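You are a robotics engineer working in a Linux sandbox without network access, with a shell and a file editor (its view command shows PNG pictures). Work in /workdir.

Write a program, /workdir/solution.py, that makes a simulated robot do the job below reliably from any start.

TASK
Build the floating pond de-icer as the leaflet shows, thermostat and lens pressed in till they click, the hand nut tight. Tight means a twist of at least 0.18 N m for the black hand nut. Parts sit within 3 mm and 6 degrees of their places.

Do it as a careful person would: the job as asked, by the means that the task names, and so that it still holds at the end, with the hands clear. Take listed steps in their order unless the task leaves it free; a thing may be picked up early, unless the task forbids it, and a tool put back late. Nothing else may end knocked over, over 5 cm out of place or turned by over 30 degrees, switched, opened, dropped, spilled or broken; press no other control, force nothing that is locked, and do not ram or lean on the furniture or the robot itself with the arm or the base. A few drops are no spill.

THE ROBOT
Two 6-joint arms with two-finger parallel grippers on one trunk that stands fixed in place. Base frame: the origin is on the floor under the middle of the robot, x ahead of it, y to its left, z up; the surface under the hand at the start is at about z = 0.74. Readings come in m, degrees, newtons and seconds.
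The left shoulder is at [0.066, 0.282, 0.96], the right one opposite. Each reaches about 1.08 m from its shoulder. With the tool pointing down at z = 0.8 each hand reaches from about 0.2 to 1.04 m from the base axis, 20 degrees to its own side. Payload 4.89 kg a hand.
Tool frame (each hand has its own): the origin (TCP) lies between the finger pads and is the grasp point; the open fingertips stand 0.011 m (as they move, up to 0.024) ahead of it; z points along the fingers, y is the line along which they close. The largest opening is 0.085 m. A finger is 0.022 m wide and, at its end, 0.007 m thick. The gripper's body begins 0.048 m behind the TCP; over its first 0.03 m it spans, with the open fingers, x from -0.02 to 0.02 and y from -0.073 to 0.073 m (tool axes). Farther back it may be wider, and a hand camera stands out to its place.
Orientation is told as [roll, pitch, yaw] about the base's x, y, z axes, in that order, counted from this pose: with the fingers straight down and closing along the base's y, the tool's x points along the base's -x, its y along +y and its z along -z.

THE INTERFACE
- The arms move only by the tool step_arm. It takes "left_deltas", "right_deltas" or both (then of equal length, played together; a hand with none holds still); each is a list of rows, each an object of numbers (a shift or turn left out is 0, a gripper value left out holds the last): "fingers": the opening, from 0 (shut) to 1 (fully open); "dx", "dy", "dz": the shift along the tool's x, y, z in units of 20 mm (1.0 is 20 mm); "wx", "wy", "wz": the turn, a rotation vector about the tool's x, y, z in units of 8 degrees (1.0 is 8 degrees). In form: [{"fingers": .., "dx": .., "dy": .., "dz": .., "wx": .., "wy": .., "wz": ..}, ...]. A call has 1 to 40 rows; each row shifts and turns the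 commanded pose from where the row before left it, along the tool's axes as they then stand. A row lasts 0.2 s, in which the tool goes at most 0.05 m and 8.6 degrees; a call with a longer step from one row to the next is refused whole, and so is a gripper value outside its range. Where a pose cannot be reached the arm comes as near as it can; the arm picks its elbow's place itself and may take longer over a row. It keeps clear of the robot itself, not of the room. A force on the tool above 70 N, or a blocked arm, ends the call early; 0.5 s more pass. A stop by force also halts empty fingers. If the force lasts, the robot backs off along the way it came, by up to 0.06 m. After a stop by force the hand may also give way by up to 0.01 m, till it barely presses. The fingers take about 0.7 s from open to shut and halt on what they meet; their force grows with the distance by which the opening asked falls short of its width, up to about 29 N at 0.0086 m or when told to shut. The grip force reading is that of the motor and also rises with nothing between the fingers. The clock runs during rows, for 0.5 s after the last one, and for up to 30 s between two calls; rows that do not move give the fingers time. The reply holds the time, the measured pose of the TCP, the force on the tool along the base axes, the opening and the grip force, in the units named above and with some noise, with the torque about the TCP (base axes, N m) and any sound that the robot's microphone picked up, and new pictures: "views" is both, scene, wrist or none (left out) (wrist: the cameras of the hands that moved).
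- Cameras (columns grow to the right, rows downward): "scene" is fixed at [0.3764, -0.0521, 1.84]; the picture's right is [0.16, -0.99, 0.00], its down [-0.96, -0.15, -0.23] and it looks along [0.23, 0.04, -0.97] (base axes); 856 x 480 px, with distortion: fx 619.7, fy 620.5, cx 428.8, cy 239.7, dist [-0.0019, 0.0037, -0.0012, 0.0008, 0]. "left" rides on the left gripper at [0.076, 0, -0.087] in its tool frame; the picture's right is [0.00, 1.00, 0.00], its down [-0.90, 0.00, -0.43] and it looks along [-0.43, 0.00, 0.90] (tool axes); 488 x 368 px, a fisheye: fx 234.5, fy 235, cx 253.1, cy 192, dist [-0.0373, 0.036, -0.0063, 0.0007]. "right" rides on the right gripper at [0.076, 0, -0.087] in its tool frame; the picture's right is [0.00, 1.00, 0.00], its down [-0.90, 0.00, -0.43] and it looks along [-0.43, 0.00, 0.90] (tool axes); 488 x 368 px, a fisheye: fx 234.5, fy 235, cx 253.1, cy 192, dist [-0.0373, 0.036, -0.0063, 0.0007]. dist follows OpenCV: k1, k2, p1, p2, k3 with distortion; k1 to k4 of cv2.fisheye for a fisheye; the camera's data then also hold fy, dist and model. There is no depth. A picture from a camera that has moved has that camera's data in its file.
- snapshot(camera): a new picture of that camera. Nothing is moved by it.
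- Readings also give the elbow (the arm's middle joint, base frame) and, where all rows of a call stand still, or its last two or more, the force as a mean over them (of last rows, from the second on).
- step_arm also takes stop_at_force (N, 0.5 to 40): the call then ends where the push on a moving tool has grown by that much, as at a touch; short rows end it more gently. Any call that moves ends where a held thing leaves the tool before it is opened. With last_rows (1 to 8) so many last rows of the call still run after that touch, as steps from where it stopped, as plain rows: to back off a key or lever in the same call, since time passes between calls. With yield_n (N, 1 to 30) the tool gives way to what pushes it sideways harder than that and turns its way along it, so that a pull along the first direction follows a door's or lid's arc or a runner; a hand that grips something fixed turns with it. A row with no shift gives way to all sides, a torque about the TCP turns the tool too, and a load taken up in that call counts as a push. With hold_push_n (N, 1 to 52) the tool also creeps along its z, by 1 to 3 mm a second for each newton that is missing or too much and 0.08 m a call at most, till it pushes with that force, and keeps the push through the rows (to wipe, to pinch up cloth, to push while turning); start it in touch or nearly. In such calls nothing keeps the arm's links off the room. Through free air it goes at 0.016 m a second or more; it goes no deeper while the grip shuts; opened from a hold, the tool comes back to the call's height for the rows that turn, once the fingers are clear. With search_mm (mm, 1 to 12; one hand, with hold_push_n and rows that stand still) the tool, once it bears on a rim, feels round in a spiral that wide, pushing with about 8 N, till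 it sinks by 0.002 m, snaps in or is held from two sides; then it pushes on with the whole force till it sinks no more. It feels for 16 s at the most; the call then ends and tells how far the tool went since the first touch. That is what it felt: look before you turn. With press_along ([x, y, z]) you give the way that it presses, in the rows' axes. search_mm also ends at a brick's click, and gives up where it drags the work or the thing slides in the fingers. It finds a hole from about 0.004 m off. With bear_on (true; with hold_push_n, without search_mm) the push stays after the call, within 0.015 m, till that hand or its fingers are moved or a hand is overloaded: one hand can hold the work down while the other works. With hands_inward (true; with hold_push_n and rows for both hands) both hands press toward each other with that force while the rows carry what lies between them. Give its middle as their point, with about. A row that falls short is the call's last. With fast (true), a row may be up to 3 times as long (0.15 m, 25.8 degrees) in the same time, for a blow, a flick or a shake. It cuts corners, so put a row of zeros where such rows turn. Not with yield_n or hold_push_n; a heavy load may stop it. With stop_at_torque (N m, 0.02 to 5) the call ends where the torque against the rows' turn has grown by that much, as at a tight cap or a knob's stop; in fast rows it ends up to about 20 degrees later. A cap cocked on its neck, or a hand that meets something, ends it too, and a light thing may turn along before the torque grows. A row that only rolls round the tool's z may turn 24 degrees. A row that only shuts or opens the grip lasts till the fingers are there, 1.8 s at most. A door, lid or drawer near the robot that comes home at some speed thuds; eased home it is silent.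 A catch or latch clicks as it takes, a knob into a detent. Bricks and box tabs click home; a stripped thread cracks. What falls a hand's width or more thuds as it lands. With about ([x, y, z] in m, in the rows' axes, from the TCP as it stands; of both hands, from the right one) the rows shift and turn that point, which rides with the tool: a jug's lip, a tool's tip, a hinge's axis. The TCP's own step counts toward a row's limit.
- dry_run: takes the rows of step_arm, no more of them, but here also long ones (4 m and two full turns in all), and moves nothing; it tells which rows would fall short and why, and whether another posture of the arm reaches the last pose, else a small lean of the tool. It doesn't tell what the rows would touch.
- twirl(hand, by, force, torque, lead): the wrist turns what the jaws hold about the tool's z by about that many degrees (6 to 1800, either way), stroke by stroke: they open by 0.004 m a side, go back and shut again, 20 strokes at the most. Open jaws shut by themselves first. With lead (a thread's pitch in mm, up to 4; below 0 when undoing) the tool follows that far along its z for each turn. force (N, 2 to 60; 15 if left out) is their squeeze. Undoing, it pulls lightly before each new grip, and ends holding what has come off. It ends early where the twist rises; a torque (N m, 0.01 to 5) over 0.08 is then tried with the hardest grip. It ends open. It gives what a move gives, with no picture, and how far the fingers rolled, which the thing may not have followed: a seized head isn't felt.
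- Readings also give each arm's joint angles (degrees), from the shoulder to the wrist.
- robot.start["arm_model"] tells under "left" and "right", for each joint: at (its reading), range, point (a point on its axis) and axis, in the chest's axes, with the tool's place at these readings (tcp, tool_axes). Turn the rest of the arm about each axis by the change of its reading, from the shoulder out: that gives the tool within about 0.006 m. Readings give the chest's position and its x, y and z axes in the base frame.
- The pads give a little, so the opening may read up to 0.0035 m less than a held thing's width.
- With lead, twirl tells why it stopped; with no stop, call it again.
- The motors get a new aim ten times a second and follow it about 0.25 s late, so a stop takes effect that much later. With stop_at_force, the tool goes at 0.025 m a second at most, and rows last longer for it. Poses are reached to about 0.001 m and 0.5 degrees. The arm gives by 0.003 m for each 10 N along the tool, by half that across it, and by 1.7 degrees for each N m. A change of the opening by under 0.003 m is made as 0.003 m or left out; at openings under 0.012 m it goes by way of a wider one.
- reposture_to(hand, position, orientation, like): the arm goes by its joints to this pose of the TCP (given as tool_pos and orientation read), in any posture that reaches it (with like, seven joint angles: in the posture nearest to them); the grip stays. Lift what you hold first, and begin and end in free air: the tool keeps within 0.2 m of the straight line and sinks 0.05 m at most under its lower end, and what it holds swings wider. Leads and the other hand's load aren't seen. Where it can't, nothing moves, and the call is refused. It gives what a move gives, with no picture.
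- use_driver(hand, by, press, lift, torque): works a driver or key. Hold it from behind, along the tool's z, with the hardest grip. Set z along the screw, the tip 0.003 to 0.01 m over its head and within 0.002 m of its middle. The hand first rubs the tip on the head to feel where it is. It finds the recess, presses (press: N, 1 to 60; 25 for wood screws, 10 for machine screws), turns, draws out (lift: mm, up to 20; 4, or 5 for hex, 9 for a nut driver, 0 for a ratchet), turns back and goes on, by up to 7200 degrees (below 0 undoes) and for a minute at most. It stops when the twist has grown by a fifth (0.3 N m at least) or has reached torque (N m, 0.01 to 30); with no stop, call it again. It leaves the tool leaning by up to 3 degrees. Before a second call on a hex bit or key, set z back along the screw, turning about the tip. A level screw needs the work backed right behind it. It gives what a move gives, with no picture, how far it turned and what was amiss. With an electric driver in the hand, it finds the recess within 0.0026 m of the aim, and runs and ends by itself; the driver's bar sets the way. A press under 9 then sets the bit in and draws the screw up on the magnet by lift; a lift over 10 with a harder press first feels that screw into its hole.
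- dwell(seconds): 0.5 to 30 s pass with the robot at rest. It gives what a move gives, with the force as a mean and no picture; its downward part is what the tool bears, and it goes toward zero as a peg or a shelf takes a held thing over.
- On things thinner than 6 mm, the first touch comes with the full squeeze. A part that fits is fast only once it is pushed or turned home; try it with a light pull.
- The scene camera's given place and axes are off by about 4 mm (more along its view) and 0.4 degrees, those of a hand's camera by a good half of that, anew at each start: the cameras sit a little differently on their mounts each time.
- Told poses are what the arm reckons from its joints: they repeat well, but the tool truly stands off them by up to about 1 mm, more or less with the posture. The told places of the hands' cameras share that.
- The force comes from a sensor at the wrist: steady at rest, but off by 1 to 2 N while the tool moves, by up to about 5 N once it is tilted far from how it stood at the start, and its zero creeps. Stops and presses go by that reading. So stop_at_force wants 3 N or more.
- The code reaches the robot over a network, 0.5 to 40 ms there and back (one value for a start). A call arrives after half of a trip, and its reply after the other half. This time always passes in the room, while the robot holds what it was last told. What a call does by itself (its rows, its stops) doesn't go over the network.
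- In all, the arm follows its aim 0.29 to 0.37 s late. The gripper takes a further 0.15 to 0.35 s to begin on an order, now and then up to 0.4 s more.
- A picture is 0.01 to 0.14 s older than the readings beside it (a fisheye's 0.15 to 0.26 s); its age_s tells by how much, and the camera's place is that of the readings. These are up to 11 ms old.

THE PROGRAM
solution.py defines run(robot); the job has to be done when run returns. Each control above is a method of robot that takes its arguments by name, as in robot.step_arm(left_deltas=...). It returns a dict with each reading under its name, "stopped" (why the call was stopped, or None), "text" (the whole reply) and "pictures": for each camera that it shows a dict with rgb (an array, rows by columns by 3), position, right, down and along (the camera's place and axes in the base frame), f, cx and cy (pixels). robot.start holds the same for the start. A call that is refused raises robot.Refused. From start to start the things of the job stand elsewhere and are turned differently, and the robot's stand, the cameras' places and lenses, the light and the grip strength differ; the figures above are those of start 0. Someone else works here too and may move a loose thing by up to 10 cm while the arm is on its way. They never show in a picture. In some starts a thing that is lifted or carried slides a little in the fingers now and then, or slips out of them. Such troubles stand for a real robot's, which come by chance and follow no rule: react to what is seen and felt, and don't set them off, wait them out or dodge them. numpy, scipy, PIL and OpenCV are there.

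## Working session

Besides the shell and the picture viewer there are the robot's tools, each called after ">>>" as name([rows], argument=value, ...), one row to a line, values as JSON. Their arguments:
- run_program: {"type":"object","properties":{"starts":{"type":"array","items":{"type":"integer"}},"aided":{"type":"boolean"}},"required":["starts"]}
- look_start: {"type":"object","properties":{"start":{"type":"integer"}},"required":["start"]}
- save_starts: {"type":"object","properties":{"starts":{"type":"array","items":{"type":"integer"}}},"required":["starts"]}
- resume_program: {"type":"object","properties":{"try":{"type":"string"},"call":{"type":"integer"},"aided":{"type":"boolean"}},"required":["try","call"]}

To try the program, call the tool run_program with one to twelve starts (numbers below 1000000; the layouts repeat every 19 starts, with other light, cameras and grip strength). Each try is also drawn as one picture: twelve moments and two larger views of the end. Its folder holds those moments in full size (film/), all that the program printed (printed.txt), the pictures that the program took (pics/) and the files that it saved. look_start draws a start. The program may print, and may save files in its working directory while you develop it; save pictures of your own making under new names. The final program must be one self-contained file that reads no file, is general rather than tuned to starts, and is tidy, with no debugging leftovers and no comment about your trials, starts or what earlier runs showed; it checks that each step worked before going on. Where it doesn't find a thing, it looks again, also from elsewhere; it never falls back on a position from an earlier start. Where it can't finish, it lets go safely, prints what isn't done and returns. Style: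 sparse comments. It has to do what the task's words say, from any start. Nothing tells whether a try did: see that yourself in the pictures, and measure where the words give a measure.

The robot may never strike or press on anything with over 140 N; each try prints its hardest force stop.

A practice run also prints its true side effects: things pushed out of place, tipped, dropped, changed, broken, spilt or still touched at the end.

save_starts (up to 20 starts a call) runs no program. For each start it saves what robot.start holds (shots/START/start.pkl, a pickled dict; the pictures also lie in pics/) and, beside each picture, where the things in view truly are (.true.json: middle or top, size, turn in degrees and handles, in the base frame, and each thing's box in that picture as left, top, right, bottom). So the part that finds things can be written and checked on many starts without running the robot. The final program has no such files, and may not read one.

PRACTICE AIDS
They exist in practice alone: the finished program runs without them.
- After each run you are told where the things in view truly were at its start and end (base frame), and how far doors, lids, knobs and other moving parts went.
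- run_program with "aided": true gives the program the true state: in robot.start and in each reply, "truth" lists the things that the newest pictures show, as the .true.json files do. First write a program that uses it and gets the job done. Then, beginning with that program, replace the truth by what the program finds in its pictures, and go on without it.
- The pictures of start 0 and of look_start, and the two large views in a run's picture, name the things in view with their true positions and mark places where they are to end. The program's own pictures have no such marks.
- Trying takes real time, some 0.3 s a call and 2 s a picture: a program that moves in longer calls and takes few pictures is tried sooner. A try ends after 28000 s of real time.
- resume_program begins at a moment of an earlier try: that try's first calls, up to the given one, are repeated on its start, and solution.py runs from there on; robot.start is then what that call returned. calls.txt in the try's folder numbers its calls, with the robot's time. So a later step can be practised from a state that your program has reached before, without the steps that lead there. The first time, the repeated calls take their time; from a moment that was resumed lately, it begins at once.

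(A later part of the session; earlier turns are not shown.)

```bash
cd /workdir && ls -la . src dev runs && wc -l src/*.py && cat dev/make.sh && cat src/a_geom.py src/b_shapes.py
```

```text
.:
total 104
drwxr-xr-x  8 agent agent  4096 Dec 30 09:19 .
drwxr-xr-x 22 root  root   4096 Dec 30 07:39 ..
drwxr-xr-x  3 agent agent  4096 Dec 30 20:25 dev
drwxr-xr-x  2 agent agent  4096 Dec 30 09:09 pics
drwxr-xr-x 50 agent agent  4096 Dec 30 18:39 runs
drwxr-xr-x 21 agent agent  4096 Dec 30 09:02 shots
-rw-r--r--  1 agent agent 72696 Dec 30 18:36 solution.py
drwxr-xr-x  2 agent agent  4096 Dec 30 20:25 src
drwxr-xr-x  3 agent agent  4096 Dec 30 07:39 start0

dev:
total 164
drwxr-xr-x 3 agent agent  4096 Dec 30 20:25 .
drwxr-xr-x 8 agent agent  4096 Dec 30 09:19 ..
-rw-r--r-- 1 agent agent  2698 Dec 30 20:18 ba.py
-rw-r--r-- 1 agent agent  2221 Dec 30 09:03 base.py
-rw-r--r-- 1 agent agent   293 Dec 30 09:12 c10.pkl
-rw-r--r-- 1 agent agent  3007 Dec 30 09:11 calib0.py
-rw-r--r-- 1 agent agent  2224 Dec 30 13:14 colstat.py
-rw-r--r-- 1 agent agent   474 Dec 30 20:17 corr.py
-rw-r--r-- 1 agent agent  8071 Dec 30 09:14 dims.py
-rw-r--r-- 1 agent agent   313 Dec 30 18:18 ed.py
-rw-r--r-- 1 agent agent   910 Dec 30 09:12 hough.py
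-rw-r--r-- 1 agent agent   632 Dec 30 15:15 lay.py
-rw-r--r-- 1 agent agent 26670 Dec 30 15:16 layouts.pkl
-rw-r--r-- 1 agent agent  5206 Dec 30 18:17 log.py
-rwxr-xr-x 1 agent agent   234 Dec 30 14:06 make.sh
-rw-r--r-- 1 agent agent  1899 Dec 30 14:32 ov.py
-rw-r--r-- 1 agent agent   716 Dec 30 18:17 p13.py
-rw-r--r-- 1 agent agent  2189 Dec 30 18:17 plan.py
-rw-r--r-- 1 agent agent  1909 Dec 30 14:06 show.py
-rw-r--r-- 1 agent agent  1082 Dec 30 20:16 slides.py
drwxr-xr-x 2 agent agent  4096 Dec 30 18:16 src_v14
-rw-r--r-- 1 agent agent  2952 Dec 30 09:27 start10.py
-rw-r--r-- 1 agent agent  1858 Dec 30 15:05 stats.py
-rw-r--r-- 1 agent agent   733 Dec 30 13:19 sv.py
-rw-r--r-- 1 agent agent  1162 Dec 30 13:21 t_find.py
-rw-r--r-- 1 agent agent  1415 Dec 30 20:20 t_hold.py
-rw-r--r-- 1 agent agent   532 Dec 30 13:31 t_plug.py
-rw-r--r-- 1 agent agent  1679 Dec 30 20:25 t_yaw.py
-rw-r--r-- 1 agent agent  1395 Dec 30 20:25 tune.py
-rw-r--r-- 1 agent agent  1339 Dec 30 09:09 vis.py
-rw-r--r-- 1 agent agent  6248 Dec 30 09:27 x1.py
-rw-r--r-- 1 agent agent   517 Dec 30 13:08 x2.py

runs:
total 200
drwxr-xr-x 50 agent agent 4096 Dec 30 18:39 .
drwxr-xr-x  8 agent agent 4096 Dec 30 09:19 ..
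drwxr-xr-x  3 agent agent 4096 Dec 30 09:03 002_start10
drwxr-xr-x  4 agent agent 4096 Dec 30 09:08 003_start10
drwxr-xr-x  4 agent agent 4096 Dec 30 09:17 004_start10
drwxr-xr-x  4 agent agent 4096 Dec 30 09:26 005_start10
drwxr-xr-x  4 agent agent 4096 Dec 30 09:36 006_start10
drwxr-xr-x  4 agent agent 4096 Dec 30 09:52 007_start10
drwxr-xr-x  4 agent agent 4096 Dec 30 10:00 008_start10
drwxr-xr-x  4 agent agent 4096 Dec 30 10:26 009_start10
drwxr-xr-x  4 agent agent 4096 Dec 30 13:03 010_start10
drwxr-xr-x  4 agent agent 4096 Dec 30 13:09 011_start19
drwxr-xr-x  4 agent agent 4096 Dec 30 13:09 011_start20
drwxr-xr-x  4 agent agent 4096 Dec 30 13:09 011_start21
drwxr-xr-x  4 agent agent 4096 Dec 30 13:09 011_start22
drwxr-xr-x  4 agent agent 4096 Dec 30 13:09 011_start23
drwxr-xr-x  4 agent agent 4096 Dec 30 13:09 011_start24
drwxr-xr-x  4 agent agent 4096 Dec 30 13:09 011_start25
drwxr-xr-x  4 agent agent 4096 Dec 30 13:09 011_start26
drwxr-xr-x  4 agent agent 4096 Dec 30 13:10 011_start27
drwxr-xr-x  4 agent agent 4096 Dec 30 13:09 011_start28
drwxr-xr-x  4 agent agent 4096 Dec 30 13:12 012_start29
drwxr-xr-x  4 agent agent 4096 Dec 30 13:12 012_start30
drwxr-xr-x  4 agent agent 4096 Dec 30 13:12 012_start31
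drwxr-xr-x  4 agent agent 4096 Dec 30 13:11 012_start32
drwxr-xr-x  4 agent agent 4096 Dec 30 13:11 012_start33
drwxr-xr-x  4 agent agent 4096 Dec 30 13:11 012_start34
drwxr-xr-x  4 agent agent 4096 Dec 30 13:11 012_start35
drwxr-xr-x  4 agent agent 4096 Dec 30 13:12 012_start36
drwxr-xr-x  4 agent agent 4096 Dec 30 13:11 012_start37
drwxr-xr-x  4 agent agent 4096 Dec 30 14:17 013_start38
drwxr-xr-x  4 agent agent 4096 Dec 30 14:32 013_start39
drwxr-xr-x  4 agent agent 4096 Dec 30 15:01 014_start40
drwxr-xr-x  4 agent agent 4096 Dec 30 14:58 014_start41
drwxr-xr-x  4 agent agent 4096 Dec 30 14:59 014_start42
drwxr-xr-x  4 agent agent 4096 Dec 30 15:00 014_start43
drwxr-xr-x  4 agent agent 4096 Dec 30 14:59 014_start44
drwxr-xr-x  4 agent agent 4096 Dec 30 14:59 014_start45
drwxr-xr-x  4 agent agent 4096 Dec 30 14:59 014_start46
drwxr-xr-x  4 agent agent 4096 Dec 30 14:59 014_start47
drwxr-xr-x  4 agent agent 4096 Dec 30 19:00 015_start48
drwxr-xr-x  4 agent agent 4096 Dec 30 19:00 015_start49
drwxr-xr-x  4 agent agent 4096 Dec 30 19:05 015_start50
drwxr-xr-x  4 agent agent 4096 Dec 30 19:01 015_start51
drwxr-xr-x  4 agent agent 4096 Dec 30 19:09 015_start52
drwxr-xr-x  4 agent agent 4096 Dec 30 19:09 015_start53
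drwxr-xr-x  4 agent agent 4096 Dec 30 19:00 015_start54
drwxr-xr-x  4 agent agent 4096 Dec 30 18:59 015_start55
drwxr-xr-x  4 agent agent 4096 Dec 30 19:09 015_start56
drwxr-xr-x  4 agent agent 4096 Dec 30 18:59 015_start65

src:
total 100
drwxr-xr-x 2 agent agent  4096 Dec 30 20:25 .
drwxr-xr-x 8 agent agent  4096 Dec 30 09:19 ..
-rw-r--r-- 1 agent agent  2185 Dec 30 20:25 a_geom.py
-rw-r--r-- 1 agent agent  8353 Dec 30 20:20 b_shapes.py
-rw-r--r-- 1 agent agent 11455 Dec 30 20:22 c_view.py
-rw-r--r-- 1 agent agent  9795 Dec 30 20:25 d_find.py
-rw-r--r-- 1 agent agent  8310 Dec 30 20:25 e_arm.py
-rw-r--r-- 1 agent agent  6318 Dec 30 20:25 f_bench.py
-rw-r--r-- 1 agent agent 13865 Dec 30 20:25 g_handler.py
-rw-r--r-- 1 agent agent 15529 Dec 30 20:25 h_job.py
   95 src/a_geom.py
  195 src/b_shapes.py
  227 src/c_view.py
  189 src/d_find.py
  175 src/e_arm.py
  131 src/f_bench.py
  274 src/g_handler.py
  341 src/h_job.py
 1627 total
#!/bin/bash
cd /workdir
if [ "$1" = final ]; then cat src/*.py > solution.py; else cat src/*.py dev/log.py $2 > solution.py; fi
python3 -c "import ast;ast.parse(open('solution.py').read())" && python3 solution.py && wc -l solution.py
"""Builds the floating pond de-icer: element, thermostat, float, cover, hand nut, lens."""
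import functools
import itertools
import math
from typing import NamedTuple

import cv2
import numpy as np
from scipy.spatial.transform import Rotation

MM = 0.001
TABLE, TABLE_WIDTH = 0.74, 1.3
FLIP = UPSIDE_DOWN = np.diag([-1.0, 1.0, -1.0, 1.0])


class Unfinished(Exception):
    """The job cannot go on."""


class Setback(Exception):
    """One attempt at a step failed; the step may be tried again."""


class Blocked(Setback):
    """An arm met something on a way that seemed free."""


# ---------------------------------------------------------------- poses

def shift(x=0.0, y=0.0, z=0.0):
    pose = np.eye(4)
    pose[:3, 3] = x, y, z
    return pose


def turn(axis, degrees):
    pose = np.eye(4)
    pose[:3, :3] = Rotation.from_euler(axis, degrees, degrees=True).as_matrix()
    return pose


def nudge(step):
    """Pose from a shift and a rotation vector."""
    pose = shift(*step[:3])
    pose[:3, :3] = Rotation.from_rotvec(step[3:]).as_matrix()
    return pose


def step_of(pose):
    return np.r_[pose[:3, 3], Rotation.from_matrix(pose[:3, :3]).as_rotvec()]


def raised(pose, height):
    return shift(z=height) @ pose


def at_least(pose, height):
    return raised(pose, max(0.0, TABLE + height - pose[2, 3]))


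def inv(pose):
    return np.linalg.inv(pose)


def apply(pose, points):
    return np.asarray(points) @ pose[:3, :3].T + pose[:3, 3]


def placed(x, y, height=0.0, yaw=0.0):
    return shift(x, y, TABLE + height) @ turn('z', yaw)


def heading(vector):
    return math.degrees(math.atan2(vector[1], vector[0]))


def wrap(degrees, period=360.0):
    return (degrees + period / 2) % period - period / 2


def angle_between(a, b):
    return math.degrees(math.atan2(np.linalg.norm(np.cross(a, b)), np.dot(a, b)))


def apart(a, b):
    """Level distance between two poses."""
    return float(np.linalg.norm(a[:2, 3] - b[:2, 3]))


def tip_reach(opening):
    """How far the fingertips stand ahead of the TCP."""
    return float(np.interp(opening / MM, [0, 16, 34, 46, 60, 73, 85],
                           [24, 24.5, 23.5, 21.9, 19, 15.4, 11])) * MM


# ---------------------------------------------------------------- shapes (given in mm)

class Shape:
    """Rings and boxes that hide things, with the edges that a camera sees on them."""

    SPACING = 2.0

    def __init__(self):
        self.rings, self.boxes, self.walls, self.tyres = [], [], [], []
        self.points, self.tangents = np.zeros((0, 3)), np.zeros((0, 3))

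    def ring(self, inner, outer, z0, z1, x=0.0):
        self.rings.append(np.array([x, inner, outer, z0, z1]) * MM)
        return self

    def box(self, low, high):
        self.boxes.append((np.minimum(low, high) * MM, np.maximum(low, high) * MM))
        return self

    def curve(self, points):
        points = np.asarray(points, float) * MM
        steps = np.diff(points, axis=0)
        self.points = np.vstack([self.points, points[:-1] + steps / 2])
        self.tangents = np.vstack([self.tangents, steps / np.linalg.norm(steps, axis=1)[:, None]])
        return self

    def circle(self, radius, z, x=0.0, lobes=0.0):
        count = int(np.clip(2 * np.pi * radius / 1.5, 24, 110))
        a = np.linspace(0, 2 * np.pi, count + 1)
        r = radius / math.cos(np.pi / count) + lobes * np.cos(8 * a)
        return self.curve(np.stack([x + r * np.cos(a), r * np.sin(a), np.full_like(a, z)], 1))

    def line(self, start, end):
        count = max(2, int(math.dist(start, end) / self.SPACING))
        return self.curve(np.linspace(start, end, count + 1))

    def wall(self, radius, z0, z1, x=0.0):
        """A round wall, seen as two lines."""
        self.walls.append(np.array([x, radius, z0, z1]) * MM)
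        return self

    def tyre(self, inner, outer, z0, z1, corner):
        """A ring with rounded corners, seen as two outlines."""
        self.tyres.append(np.array([inner, outer, z0, z1, corner]) * MM)
        return self

    def edges(self, eye):
        points, tangents = [self.points], [self.tangents]
        for x, radius, z0, z1 in self.walls:
            towards = math.atan2(eye[1], eye[0] - x)
            spread = math.acos(min(1.0, radius / max(math.hypot(eye[0] - x, eye[1]), 1e-9)))
            z = np.arange(z0 + 0.75 * MM, z1, 1.5 * MM)
            for a in (towards - spread, towards + spread):
                points.append(np.stack(np.broadcast_arrays(
                    x + radius * math.cos(a), radius * math.sin(a), z), 1))
                tangents.append(np.tile([0.0, 0.0, 1.0], (len(z), 1)))
        a = np.linspace(0, 2 * np.pi, 100, endpoint=False)
        radial = np.stack([np.cos(a), np.sin(a), 0 * a], 1)
        for inner, outer, z0, z1, corner in self.tyres:
            for side, centre in ((1, outer - corner), (-1, inner + corner)):
                rim = radial * centre + [0, 0, (z0 + z1) / 2]
                for _ in range(3):
                    sight = eye - rim
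                    normal = side * np.stack([sight[:, 2], -(sight * radial).sum(1)])
                    normal /= np.linalg.norm(normal, axis=0)
                    rim = radial * (centre + corner * normal[0])[:, None]
                    rim[:, 2] = np.where(normal[1] > 0, z1 - corner, z0 + corner) + corner * normal[1]
                points.append(rim)
                tangents.append(np.cross([0, 0, 1], radial))
        return np.vstack(points), np.vstack(tangents)

    def contains(self, points, margin=0.0):
        x, y, z = np.moveaxis(points, -1, 0)
        inside = np.zeros(x.shape, bool)
        for cx, inner, outer, z0, z1 in self.rings:
            r = np.hypot(x - cx, y)
            inside |= ((r < outer + margin) & (z > z0 - margin) & (z < z1 + margin)
                       & (r > inner - margin if inner else True))
        for low, high in self.boxes:
            inside |= ((points > low - margin) & (points < high + margin)).all(-1)
        for inner, outer, z0, z1, corner in self.tyres:
            r = np.hypot(x, y)
            inside |= np.hypot(r - np.clip(r, inner + corner, outer - corner),
                               z - np.clip(z, z0 + corner, z1 - corner)) < corner + margin
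        return inside

    def cloud(self):
        """Points over the surface of the rings and boxes."""
        def steps(low, high):
            return np.linspace(low, high, 2 + int((high - low) / 0.011))

        points = []
        for low, high in self.boxes:
            block = np.array(list(itertools.product(*map(steps, low, high))))
            points += list(block[((block == low) | (block == high)).any(1)])
        for x, inner, outer, z0, z1 in self.rings:
            points += [(x + r * math.cos(s / r), r * math.sin(s / r), z) for z in (z0, z1)
                       for r in steps(inner + 1e-4, outer) for s in steps(0, 2 * np.pi * r)]
        return np.array(points)


def guard_shape():
    s = Shape().ring(65.5, 73, 0, 36).ring(0, 5, 0, 101).ring(0, 15, 0, 10)
    s.box((13.5, -14.3, 0), (43, 14.3, 11))
    s.circle(73, 36).circle(65.5, 36).circle(73, 0).circle(15, 10).wall(5, 20, 88)
    s.line((13.5, -14, 11), (13.5, 14, 11)).line((43, -11, 11), (43, 11, 11))
    for side in (1, -1):
        s.box((20, side * 11.5, 0), (43, side * 14.3, 18))
        s.line((20, side * 14.3, 18), (43, side * 14.3, 18))
        for a in (45, 135, 225, 315):
            s.line(*apply(turn('z', a), [(20, side * 3.5, 3), (57, side * 3.5, 3)]))
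    return s


def element_shape():
    s = Shape().ring(5.4, 14, 0, 22.5).ring(8.6, 11.6, 0, 16, -31).ring(0, 8.5, 0, 69, 32.5)
    s.ring(48, 55, 0, 6).box((12, -11, 0), (54, 11, 15)).box((-40, -6, 0), (-10, 6, 8))
    s.circle(14, 22.5).circle(5.2, 22.5).circle(11.6, 16, -31).circle(8.9, 16, -31)
    s.circle(8.5, 68.5, 32.5).circle(8.5, 15, 32.5).wall(8.5, 15, 68, 32.5)
    s.line((15, 11, 15), (54, 11, 15)).line((15, -11, 15), (54, -11, 15))
    return s.line((54, -11, 15), (54, 11, 15))


def cover_shape():
    s = Shape().ring(0, 58, 0, 4).ring(5.5, 17, 0, 17).ring(8.4, 11.4, 0, 11, -35)
    s.circle(58, 4).circle(58, 0).circle(17, 17).circle(5.5, 17).circle(9.7, 4, 33)
    return s.circle(11.4, 11, -35).circle(8.3, 11, -35)


def nut_shape():
    s = Shape().ring(3.5, 15.5, 7, 19).ring(3.5, 10, 0, 7)
    return s.circle(16.2, 19, lobes=0.7).circle(16.2, 7, lobes=0.7).circle(3.8, 19)


def gripper_shape(opening):
    s = Shape().box((-22, -75, -150), (22, 75, -45))
    half, tip = opening / MM / 2, tip_reach(opening) / MM
    for side in (1, -1):
        s.box((-12, side * (half - 0.5), tip + 1), (12, side * (half + 9), tip - 40))
        s.box((-15, side * (half + 4), tip - 18), (15, side * (half + 17), tip - 45))
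        s.box((-21, side * (half - 3), tip - 38), (21, side * (half + 34), -50))
    return s


@functools.lru_cache
def hand_cloud(opening_mm):
    """Gripper, camera and wrist."""
    hand = gripper_shape(opening_mm * MM).box((20, -25, -125), (108, 25, -78))
    return hand.box((-48, -48, -300), (48, 48, -125)).cloud()


class Plug:
    """A small round part with a coloured body; the profiles list (radius, z) about its middle."""

    def __init__(self, paint, body, metal=()):
        self.paint = paint
        self.length = 2 * body[-1][1] * MM
        angles = np.linspace(0, 2 * np.pi, 32, endpoint=False)
        self.sections = [np.array([(r * math.cos(a), r * math.sin(a), z) for r, z in profile for a in angles]) * MM
                         for profile in (body, metal) if profile]


PLUGS = {
    'thermostat': Plug('red', [(8, -2.5), (8, 11.5), (7, 12.5)], [(8, -12.5), (8, -2.5)]),
    'lens': Plug('amber', [(8, -11), (8, 8), (6.5, 11)]),
}

SHAPES = {
    'guard': guard_shape(),
    'element': element_shape(),
    'thermostat': Shape().ring(0, 8, -12.5, 12.5),
    'float': Shape().tyre(43.5, 87.8, 0.5, 38, 9.5),
    'cover': cover_shape(),
    'nut': nut_shape(),
    'lens': Shape().ring(0, 8, -11, 11),
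}

# the room that a thing takes, however it is turned
BULKS = {
    'float': Shape().ring(0, 88, 0, 38),
    'guard': Shape().ring(0, 73, 0, 36).ring(0, 6, 0, 101),
    'cover': Shape().ring(0, 58, 0, 4).ring(0, 46, 0, 17),
    'element': Shape().ring(0, 55, 0, 22).ring(0, 42, 0, 70),
    'nut': Shape().ring(0, 17, 0, 19),
    'thermostat': Shape().ring(0, 15, -15, 15),
    'lens': Shape().ring(0, 14, -14, 14),
}
POST = Shape().ring(0, 80, 0, 1000)
LEAFLET, LEAFLET_LEAN = Shape().box((0, -212, 0), (200, 212, 308)), 29


def radius_of(name):
    return BULKS[name].rings[0][2]
```

```bash
cd /workdir && cat src/c_view.py src/d_find.py
```

```text
# ---------------------------------------------------------------- pictures and edge fitting

def ramp(values, zero, one):
    return np.clip((values - zero) / (one - zero), 0, 1)


def grid(centre, half, step, height):
    """Level grid of points; x runs down the rows."""
    steps = np.arange(-round(half / step), round(half / step) + 1) * step
    return np.stack(np.broadcast_arrays(centre[0] + steps[:, None], centre[1] + steps, TABLE + height), -1)


class View:
    """A hand camera's picture, with the camera's pose and the gripper in front of it."""

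    def __init__(self, picture, correction, gripper, wood=None):
        self.rgb = np.ascontiguousarray(picture['rgb'][..., :3])
        self.focal = np.array([picture['f'], picture['fy']])
        self.centre = np.array([picture['cx'], picture['cy']])
        self.dist = picture['dist']
        u, _, vt = np.linalg.svd(np.stack([picture[k] for k in ('right', 'down', 'along')], 1))
        self.told = shift(*picture['position'])
        self.told[:3, :3] = u @ vt
        self.correction, self.gripper, self.wood = correction, gripper, wood
        root = np.sqrt(self.rgb.astype(np.float32))
        grey = root.mean(2, keepdims=True)
        self.tone = (2 * root - grey) * np.float32(12 / np.percentile(grey, 70))

    @property
    def pose(self):
        return self.told @ nudge(self.correction)

    def project(self, points):
        x, y, z = np.moveaxis(apply(inv(self.pose), points), -1, 0)
        r = np.hypot(x, y) + 1e-12
        t = np.arctan2(r, z)
        gain = t * np.polyval([*self.dist[3::-1], 1.0], t * t) / r
        return np.stack([x * gain, y * gain], -1) * self.focal + self.centre

    def in_frame(self, pixels):
        height, width = self.rgb.shape[:2]
        return (((pixels > 3) & (pixels < (width - 4, height - 4))).all(-1)
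                & (np.linalg.norm(pixels - self.centre, axis=-1) < 1.02 * self.focal[0]))

    def sees(self, points, bodies=()):
        sight = self.pose[:3, 3] - points
        sight /= np.linalg.norm(sight, axis=1)[:, None]
        depths = np.r_[1:10:1.0, 10:40:2.0, 40:200:4.0] * MM
        rays = points[:, None] + sight[:, None] * depths[:, None]
        seen = self.in_frame(self.project(points))
        for shape, pose in [self.gripper, *bodies]:
            seen &= ~shape.contains(apply(inv(pose), rays), -0.25 * MM).any(1)
        return seen

    def sample(self, image, pixels, order=cv2.INTER_LINEAR):
        pixels = pixels.astype(np.float32)
        return cv2.remap(image, pixels[..., 0], pixels[..., 1], order)

    def unhidden(self):
        """1 where the picture shows something other than the gripper."""
        rows, columns = np.indices(self.rgb.shape[:2])
        mask = self.in_frame(np.stack([columns, rows], -1)).astype(np.uint8)
        shape, pose = self.gripper
        for low, high in shape.boxes:
            points = np.array(list(itertools.product(*np.linspace(low, high, 6).T)))
            pixels = self.project(apply(pose, points)).round().astype(np.int32)
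            cv2.fillConvexPoly(mask, cv2.convexHull(pixels), 0)
        return mask.astype(np.float32)

    def hues(self):
        """Log of red over green, of green over blue, and of the brightness."""
        rgb = cv2.GaussianBlur(self.rgb.astype(np.float32), (0, 0), 0.6) + 8
        return np.log(np.dstack([rgb[..., :2] / rgb[..., 1:], rgb.mean(2)]))

    def wood_hue(self):
        """The hue of the table top, which fills most of what lies below the camera."""
        points = grid(self.pose[:2, 3] + (0.1, 0), 0.2, 0.01, 0)
        pixels = self.project(points)
        return np.median(self.sample(self.hues, pixels)[self.sample(self.unhidden, pixels) > 0.9], 0)[:2]

    def paints(self):
        """0..1 for each pixel and kind of surface, judged against the wood."""
        a, b, level = np.moveaxis(self.hues - np.float32([*self.wood, 0]), -1, 0)
        wood = ramp(np.hypot(a, b), 0.12, 0.06)
        lit = (wood > 0.5) & (self.unhidden > 0)
        level = level - (np.median(level[lit]) if lit.sum() > 2000 else np.percentile(level, 80))
        teal, warm = ramp(-a, 0.2, 0.35), ramp(a + b, 0.15, 0.4)
        grey = ramp(-a - b, 0.07, 0.18) * (1 - teal)
        return {'wood': wood * ramp(level, -0.7, -0.45), 'teal': teal, 'grey': grey,
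                'dark': grey * ramp(-level, 0.15, 0.35), 'light': grey * ramp(level, -0.2, 0.05),
                'red': ramp(a - b, 0.15, 0.35) * ramp(a, 0.05, 0.15) * ramp(b, 0.2, 0.1),
                'amber': warm * ramp(b - a, -0.1, 0.03), 'orange': warm * ramp(np.abs(a - b - 0.08), 0.3, 0.15)}

    def matte(self, paint):
        """The share of each pixel that red or amber covers, whatever the shading."""
        rgb = self.rgb.astype(np.float32)
        excess = rgb[..., 0] - (rgb[..., 1] * math.exp(self.wood[0]) + rgb[..., 2] * math.exp(sum(self.wood))) / 2
        near = np.ones((5, 5), np.uint8)
        peak = cv2.dilate(cv2.GaussianBlur(excess, (0, 0), 0.8), near)
        return np.clip(excess / np.maximum(peak, 12), 0, 1) * cv2.dilate(self.paints[paint], near)

    def tensor(self):
        gy, gx = np.gradient(cv2.GaussianBlur(self.tone, (0, 0), 0.7), axis=(0, 1))
        return np.stack([(gx * gx).sum(2), (gx * gy).sum(2), (gy * gy).sum(2)], -1)

    def edge_strength(self, pixels, normals):
        """0..1: how clearly an edge with that normal runs through these pixels."""
        xx, xy, yy = np.moveaxis(self.sample(self.tensor, pixels), -1, 0)
        nx, ny = normals[..., 0], normals[..., 1]
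        across = np.maximum(nx * nx * xx + 2 * nx * ny * xy + ny * ny * yy, 0)
        clear = np.maximum(across - 3 * (xx + yy - across), 0)
        return np.sqrt(clear / (clear + 1.0))

    def nearest_edges(self, pixels, normals, reach):
        """Distance along each normal to the likeliest edge, and its contrast."""
        t = np.arange(-reach - 1, reach + 1.01, 0.5)
        line = pixels[:, None] + normals[:, None] * t[:, None]
        side = (normals[:, ::-1] * (-1, 1))[:, None]
        profile = sum(self.sample(self.tone, line + k * side, cv2.INTER_CUBIC) for k in (-1, 0, 1)) / 3
        slope = np.linalg.norm(profile[:, 2:] - profile[:, :-2], axis=2)
        left, mid, right, t = slope[:, :-2], slope[:, 1:-1], slope[:, 2:], t[2:-2]
        merit = mid * ((mid >= left) & (mid > right)) * np.exp(-0.85 * (t / reach) ** 2)
        best = (np.arange(len(pixels)), merit.argmax(1))
        bend = np.minimum(left[best] - 2 * mid[best] + right[best], -1e-6)
        between = np.clip(0.25 * (left[best] - right[best]) / bend, -0.5, 0.5)
        return t[best[1]] + between, mid[best] * (merit[best] > 0)


class Trace:
    """The visible edge points of a shape in one view."""

    def __init__(self, view, shape, pose, bodies):
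        points, tangents = shape.edges(apply(inv(pose), view.pose[:3, 3]))
        seen = view.sees(apply(pose, points), [(shape, pose), *bodies])
        self.view, self.points, self.tangents = view, points[seen], tangents[seen]

    def project(self, pose):
        pixels = self.view.project(apply(pose, self.points))
        along = self.view.project(apply(pose, self.points + 1e-4 * self.tangents)) - pixels
        along /= np.linalg.norm(along, axis=1)[:, None] + 1e-12
        return pixels, along[:, ::-1] * (-1, 1)


def traces_of(views, shape, pose, bodies):
    traces = (Trace(view, shape, pose, bodies) for view in views)
    return [trace for trace in traces if len(trace.points) >= 10]


def search(views, shape, poses, bodies=()):
    """The pose among these whose edges the pictures show best, and its score."""
    poses = np.asarray(poses)
    scores, count = np.zeros(len(poses)), 0
    for trace in traces_of(views, shape, poses[len(poses) // 2], bodies):
        keep = slice(None, None, 1 + len(trace.points) // 220)
        ends = (trace.points[keep], trace.points[keep] + 1e-4 * trace.tangents[keep])
        here, there = (trace.view.project(p @ poses[:, :3, :3].transpose(0, 2, 1) + poses[:, None, :3, 3])
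                       for p in ends)
        along = (there - here) / (np.linalg.norm(there - here, axis=2, keepdims=True) + 1e-12)
        scores += trace.view.edge_strength(here, along[..., ::-1] * (-1, 1)).sum(1)
        count += here.shape[1]
    return poses[scores.argmax()], scores.max() / max(count, 1)


def poses_round(pose, frame, **spans):
    """Poses near this one; spans give (half range, step) in mm or degrees along the frame's axes."""
    axes = []
    for key in ('x', 'y', 'z', 'rx', 'ry', 'rz'):
        half, step = spans.get(key, (0, 1))
        count = int(round(half / step))
        axes.append(np.arange(-count, count + 1) * step * (MM if len(key) == 1 else np.pi / 180))
    steps = np.array(list(itertools.product(*axes)))
    moves = np.tile(np.eye(4), (len(steps), 1, 1))
    moves[:, :3, 3] = steps[:, :3]
    moves[:, :3, :3] = Rotation.from_rotvec(steps[:, 3:]).as_matrix()
    return frame @ moves @ inv(frame) @ pose


def refine(views, shape, pose, frame, spread, bodies=(), calibrate=False, reaches=(2.5, 2, 1.5, 1.5)):
    """Fits a shape to the edges. Returns its pose and the share of its edges that were found.

    spread says how far (mm, degrees) it may move along the frame's axes. With calibrate,
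    the correction that the views share is fitted too.
    """
    units = np.array([MM] * 3 + [np.pi / 180] * 3)
    prior = np.maximum(spread, 1e-4) * units
    local, state, match = inv(frame) @ pose, np.zeros(6), 0.0
    if calibrate:
        correction = views[0].correction
        prior = np.r_[prior, np.array([3, 3, 5, 0.3, 0.3, 0.3]) * units]
    for reach in reaches:
        offsets, contrasts, slopes = [], [], []
        for trace in traces_of(views, shape, pose, bodies):
            view = trace.view
            pixels, normals = trace.project(pose)
            offset, contrast = view.nearest_edges(pixels, normals, reach)
            world = apply(pose, trace.points)
            slope = np.stack([((view.project(world + 1e-5 * axis) - pixels) * normals).sum(1) / 1e-5
                              for axis in np.eye(3)], 1)
            blocks = []
            for sign, origin in [(1, frame @ shift(*state[:3]))] + [(-1, view.pose)] * calibrate:
                blocks += [sign * slope @ origin[:3, :3],
                           sign * np.cross(world - origin[:3, 3], slope) @ origin[:3, :3]]
            offsets.append(offset)
            contrasts.append(contrast)
            slopes.append(np.hstack(blocks))
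        if not offsets:
            return pose, 0.0
        offset, contrast, slope = np.concatenate(offsets), np.concatenate(contrasts), np.vstack(slopes)
        trust = np.clip((contrast - 0.3) / 1.5, 0, 1) / 0.8 ** 2
        known = np.r_[state, correction] if calibrate else state
        step = np.zeros(len(prior))
        for _ in range(5):
            weight = trust / (1 + ((offset - slope @ step) / (0.3 * reach)) ** 2)
            step = np.linalg.solve(slope.T @ (slope * weight[:, None]) + np.diag(prior ** -2.0),
                                   slope.T @ (weight * offset) - known / prior ** 2)
        state += step[:6]
        if calibrate:
            correction += step[6:]
        pose = frame @ nudge(state) @ local
        match = np.mean((np.abs(offset - slope @ step) < 0.7) & (contrast > 0.6))
    return pose, match


# ---------------------------------------------------------------- finding things by colour

def band(inner, outer):
    return lambda x, y: (np.hypot(x, y) >= inner) & (np.hypot(x, y) <= outer)


def strip(near, far, inner, outer):
    return lambda x, y: (x >= near) & (x <= far) & (np.abs(y) >= inner) & (np.abs(y) <= outer)


# paint, height and region (mm), and the share of the region that should have this paint
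PATTERNS = {
    'leaflet': [('light', 5, strip(3, 12, 0, 205), 0.8), ('wood', 0, strip(-14, -5, 0, 205), 0.7),
                ('light', 5, strip(3, 12, 185, 205), 0.8), ('wood', 0, strip(-4, 12, 220, 240), 0.7),
                ('grey', 70, strip(20, 70, 0, 190), 0.6)],
    'float': [('dark', 32, band(52, 78), 0.85), ('wood', 10, band(0, 25), 0.5), ('wood', 20, band(98, 106), 0.6)],
    'guard': [('dark', 32, band(65, 73), 0.7), ('orange', 10, band(15, 42), 0.08), ('wood', 32, band(82, 90), 0.5)],
    'cover': [('teal', 5, band(0, 55), 0.7), ('wood', 5, band(64, 70), 0.6)],
    'element': [('grey', 5, band(48, 55), 0.65), ('grey', 20, band(0, 13), 0.7), ('wood', 5, band(61, 68), 0.7),
                ('light', 5, band(48, 55), 0.3), ('wood', 5, band(20, 42), 0.35)],
    'nut': [('dark', 15, band(0, 13), 0.75), ('wood', 10, band(25, 31), 0.7)],
    'thermostat': [('red', 10, band(0, 6), 0.5), ('wood', 10, band(22, 28), 0.6)],
    'lens': [('amber', 10, band(0, 7), 0.6), ('wood', 10, band(20, 26), 0.6)],
}
FOUND = 0.7

# paint, its sign and places (mm) that tell how a part is turned
MARKS = {
    'guard': ('orange', 1, [(x, y, 11) for x in (22, 30, 38) for y in (-9, 0, 9)]),
    'element': ('dark', 1, [(32.5, 0, z) for z in range(20, 70, 6)]),
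    'cover': ('teal', -1, [(x, y, 3) for x in (29, 33, 37) for y in (-4, 0, 4)]),
}


class Chart:
    """The table from above, merged from some views."""

    CELL = 3 * MM

    def __init__(self, views, centre, half):
        self.views = views
        self.points = grid(centre, half, self.CELL, 0)
        self.sights = {}

    def layer(self, paint, height):
        """The paint at that height, times how well each cell is seen; and the latter."""
        if height not in self.sights:
            points = raised(np.eye(4), height * MM)[:3, 3] + self.points
            self.sights[height] = []
            for view in self.views:
                sight = view.pose[:3, 3] - points
                pixels = view.project(points).astype(np.float32)
                weight = view.sample(view.unhidden, pixels) * (sight[..., 2] / (sight ** 2).sum(2)) ** 2
                self.sights[height].append((view, pixels, weight.astype(np.float32)))
        total = sum(weight for _, _, weight in self.sights[height])
        merged = sum(view.sample(view.paints[paint], pixels) * weight for view, pixels, weight in self.sights[height])
        return merged / np.maximum(total, 0.3), np.minimum(total / 0.3, 1)

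    def distance(self, pose):
        return np.linalg.norm(self.points[..., :2] - pose[:2, 3], axis=2)

    def shows(self, pose):
        near = self.distance(pose) < 0.04
        return near.any() and self.layer('wood', 10)[1][near].min() > 0.9

    def find(self, name, allowed=True, yaws=(0,)):
        """The likeliest pose of a thing among the allowed cells, or None."""
        best, best_score = None, FOUND
        reach = 0.25 if name == 'leaflet' else 0.11
        layers = [self.layer(paint, height) for paint, height, _, _ in PATTERNS[name]]
        for yaw in yaws:
            x, y, _ = np.moveaxis(apply(turn('z', -yaw), grid((0, 0), reach, self.CELL, 0)) / MM, -1, 0)
            score = allowed
            for images, (_, _, region, share) in zip(layers, PATTERNS[name]):
                kernel = np.float32(region(x, y) / region(x, y).sum())
                have, shown = (cv2.filter2D(image, -1, kernel, borderType=cv2.BORDER_CONSTANT) for image in images)
                ratio = have / np.maximum(shown, 0.5) / share
                score = score * np.minimum(ratio, 0.85 + 0.15 * ratio)
            cell = np.unravel_index(score.argmax(), score.shape)
            if score[cell] > best_score:
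                best, best_score = placed(*self.points[cell][:2], 0, yaw), score[cell]
        return best

    def table_corner(self, leaflet):
        """The x of the table's near edge and the y of its right edge."""
        wood, seen = self.layer('wood', 0)
        xs, ys = self.points[:, 0, 0], self.points[0, :, 1]
        rows, columns = xs < leaflet[0, 3] - 0.03, np.abs(ys) < 0.4
        near = xs[np.cumsum(wood[rows][:, columns].mean(1) - 0.8).argmin()]
        rows &= xs > near
        return near, ys[np.cumsum(wood[rows][:, ys < 0].mean(0) - 0.7).argmin()]


def fit_level(view, name, pose, bodies=(), span=4, twist=0):
    """Fits a level part that lies within span (mm) and twist (degrees) of this pose."""
    frame = shift(*pose[:3, 3])
    step = 1 if span < 5 else 2
    near = poses_round(pose, frame, x=(span, step), y=(span, step), rz=(twist, 2.5))
    pose, _ = search([view], SHAPES[name], near, bodies)
    return refine([view], SHAPES[name], pose, frame, [3, 3, 0, 0, 0, 4 * bool(twist)], bodies)


def fit_turned(view, name, pose, bodies=(), favour=0.0):
    """Fits a level part that may be turned any way; favour is the head start of the pose's own turn."""
    if name not in MARKS:
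        return fit_level(view, name, pose, bodies, 8, 22.5 if name == 'nut' else 0)
    paint, sign, marks = MARKS[name]
    frame, rated = shift(*pose[:3, 3]), []
    for yaw in range(0, 360, 15):
        near = poses_round(pose @ turn('z', yaw), frame, x=(8, 2), y=(8, 2), rz=(5, 5))
        best, score = search([view], SHAPES[name], near, bodies)
        pixels = view.project(apply(best, np.array([marks]) * MM))
        rated.append((score + 0.2 * sign * view.sample(view.paints[paint], pixels).mean() + favour * (yaw == 0), best))
    return fit_level(view, name, max(rated, key=lambda entry: entry[0])[1], bodies, 2, 5)


def lying(pose):
    return abs(pose[2, 2]) < 0.5


def footing(pose):
    """The level frame on the table under a part; for one that lies, x points to its top."""
    return placed(*pose[:2, 3], 0, heading(pose[:3, 2] if lying(pose) else pose[:3, 0]))


def plug_on_table(name, x, y, yaw, pitch):
    """Pitch 0 stands upright, 90 lies with its top towards the yaw, 180 stands on its top."""
    return placed(x, y, 8 * MM if pitch == 90 else PLUGS[name].length / 2, yaw) @ turn('y', pitch)


class Outline:
    """Rates poses of a plug by how its outline covers its colour in a view."""

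    CELLS, SIDE = 300, 0.054

    def __init__(self, view, name, pose, with_metal=False):
        self.view, self.plug = view, PLUGS[name]
        self.step = view.focal[0] * self.SIDE / self.CELLS / np.linalg.norm(view.pose[:3, 3] - pose[:3, 3])
        self.corner = view.project(pose[:3, 3]) - self.step * self.CELLS / 2
        pixels = self.corner + self.step * np.indices((self.CELLS, self.CELLS)).transpose(2, 1, 0)
        area = view.sample(view.unhidden, pixels) * np.float32(self.SIDE / self.CELLS / MM) ** 2
        colour = ramp(view.sample(view.matte(self.plug.paint), pixels, cv2.INTER_CUBIC), 0.25, 0.7)
        self.gains = [(2 * colour - 1) * area, (view.sample(view.paints['grey'], pixels) - 0.3) * area * with_metal]
        self.full = max(float(np.maximum(self.gains[0], 0).sum()), 100.0)

    def rate(self, pose):
        """Covered area less stray area, in square mm."""
        sections = list(enumerate(self.plug.sections))
        if apply(inv(pose), self.view.pose[:3, 3])[2] > 0:
            sections.reverse()
        labels = np.full((self.CELLS, self.CELLS), 255, np.uint8)
        for label, points in sections:
            cells = (self.view.project(apply(pose, points)) - self.corner) / self.step
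            cv2.fillConvexPoly(labels, cv2.convexHull(np.int32(np.round(cells * 16))), label, shift=4)
        return sum(float(self.gains[label][labels == label].sum()) for label, _ in sections)

    def climb(self, pose, frame, steps, rounds=5):
        """Improves the pose by halving steps (mm, degrees) along the frame's axes; returns it and its rating."""
        moves = np.diag(np.r_[np.multiply(steps[:3], MM), np.radians(steps[3:])])
        local, state, best = inv(frame) @ pose, np.zeros(6), self.rate(pose)
        for halving in range(rounds):
            for move in list(moves[moves.any(1)] / 2 ** halving) * 2:
                for sign in (1, -1):
                    while (rating := self.rate(frame @ nudge(state + sign * move) @ local)) > best:
                        state, best = state + sign * move, rating
        return frame @ nudge(state) @ local, best

    def settle(self, pose, step=2.0, rounds=5):
        """The same for a plug that rests on the table."""
        return self.climb(pose, footing(pose), [step, step, 0, 0, 0, 4 * step * lying(pose)], rounds)


def fit_plug(view, name, pose, pitches):
    """Tells how a plug rests on the table. Returns its pose and the fit's quality."""
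    outline = Outline(view, name, pose, with_metal=True)
    starts = [plug_on_table(name, *pose[:2, 3], yaw, pitch)
              for pitch in pitches for yaw in range(0, 360, 45 if pitch == 90 else 360)]
    pose, _ = max((outline.settle(start, 3, 4) for start in starts), key=lambda fit: fit[1])
    ways = [pose] + [pose @ UPSIDE_DOWN] * int(lying(pose))
    pose, rating = max((outline.settle(way, 1) for way in ways), key=lambda fit: fit[1])
    return pose, rating / outline.full


def stands_in(view, name, seat):
    """Whether a plug's colour shows where its top should be."""
    tops = [apply(seat, (x * MM, y * MM, PLUGS[name].length / 2)) for x in (-3, 0, 3) for y in (-3, 0, 3)]
    return view.sample(view.paints[PLUGS[name].paint], view.project(np.array([tops]))).mean() > 0.6
```

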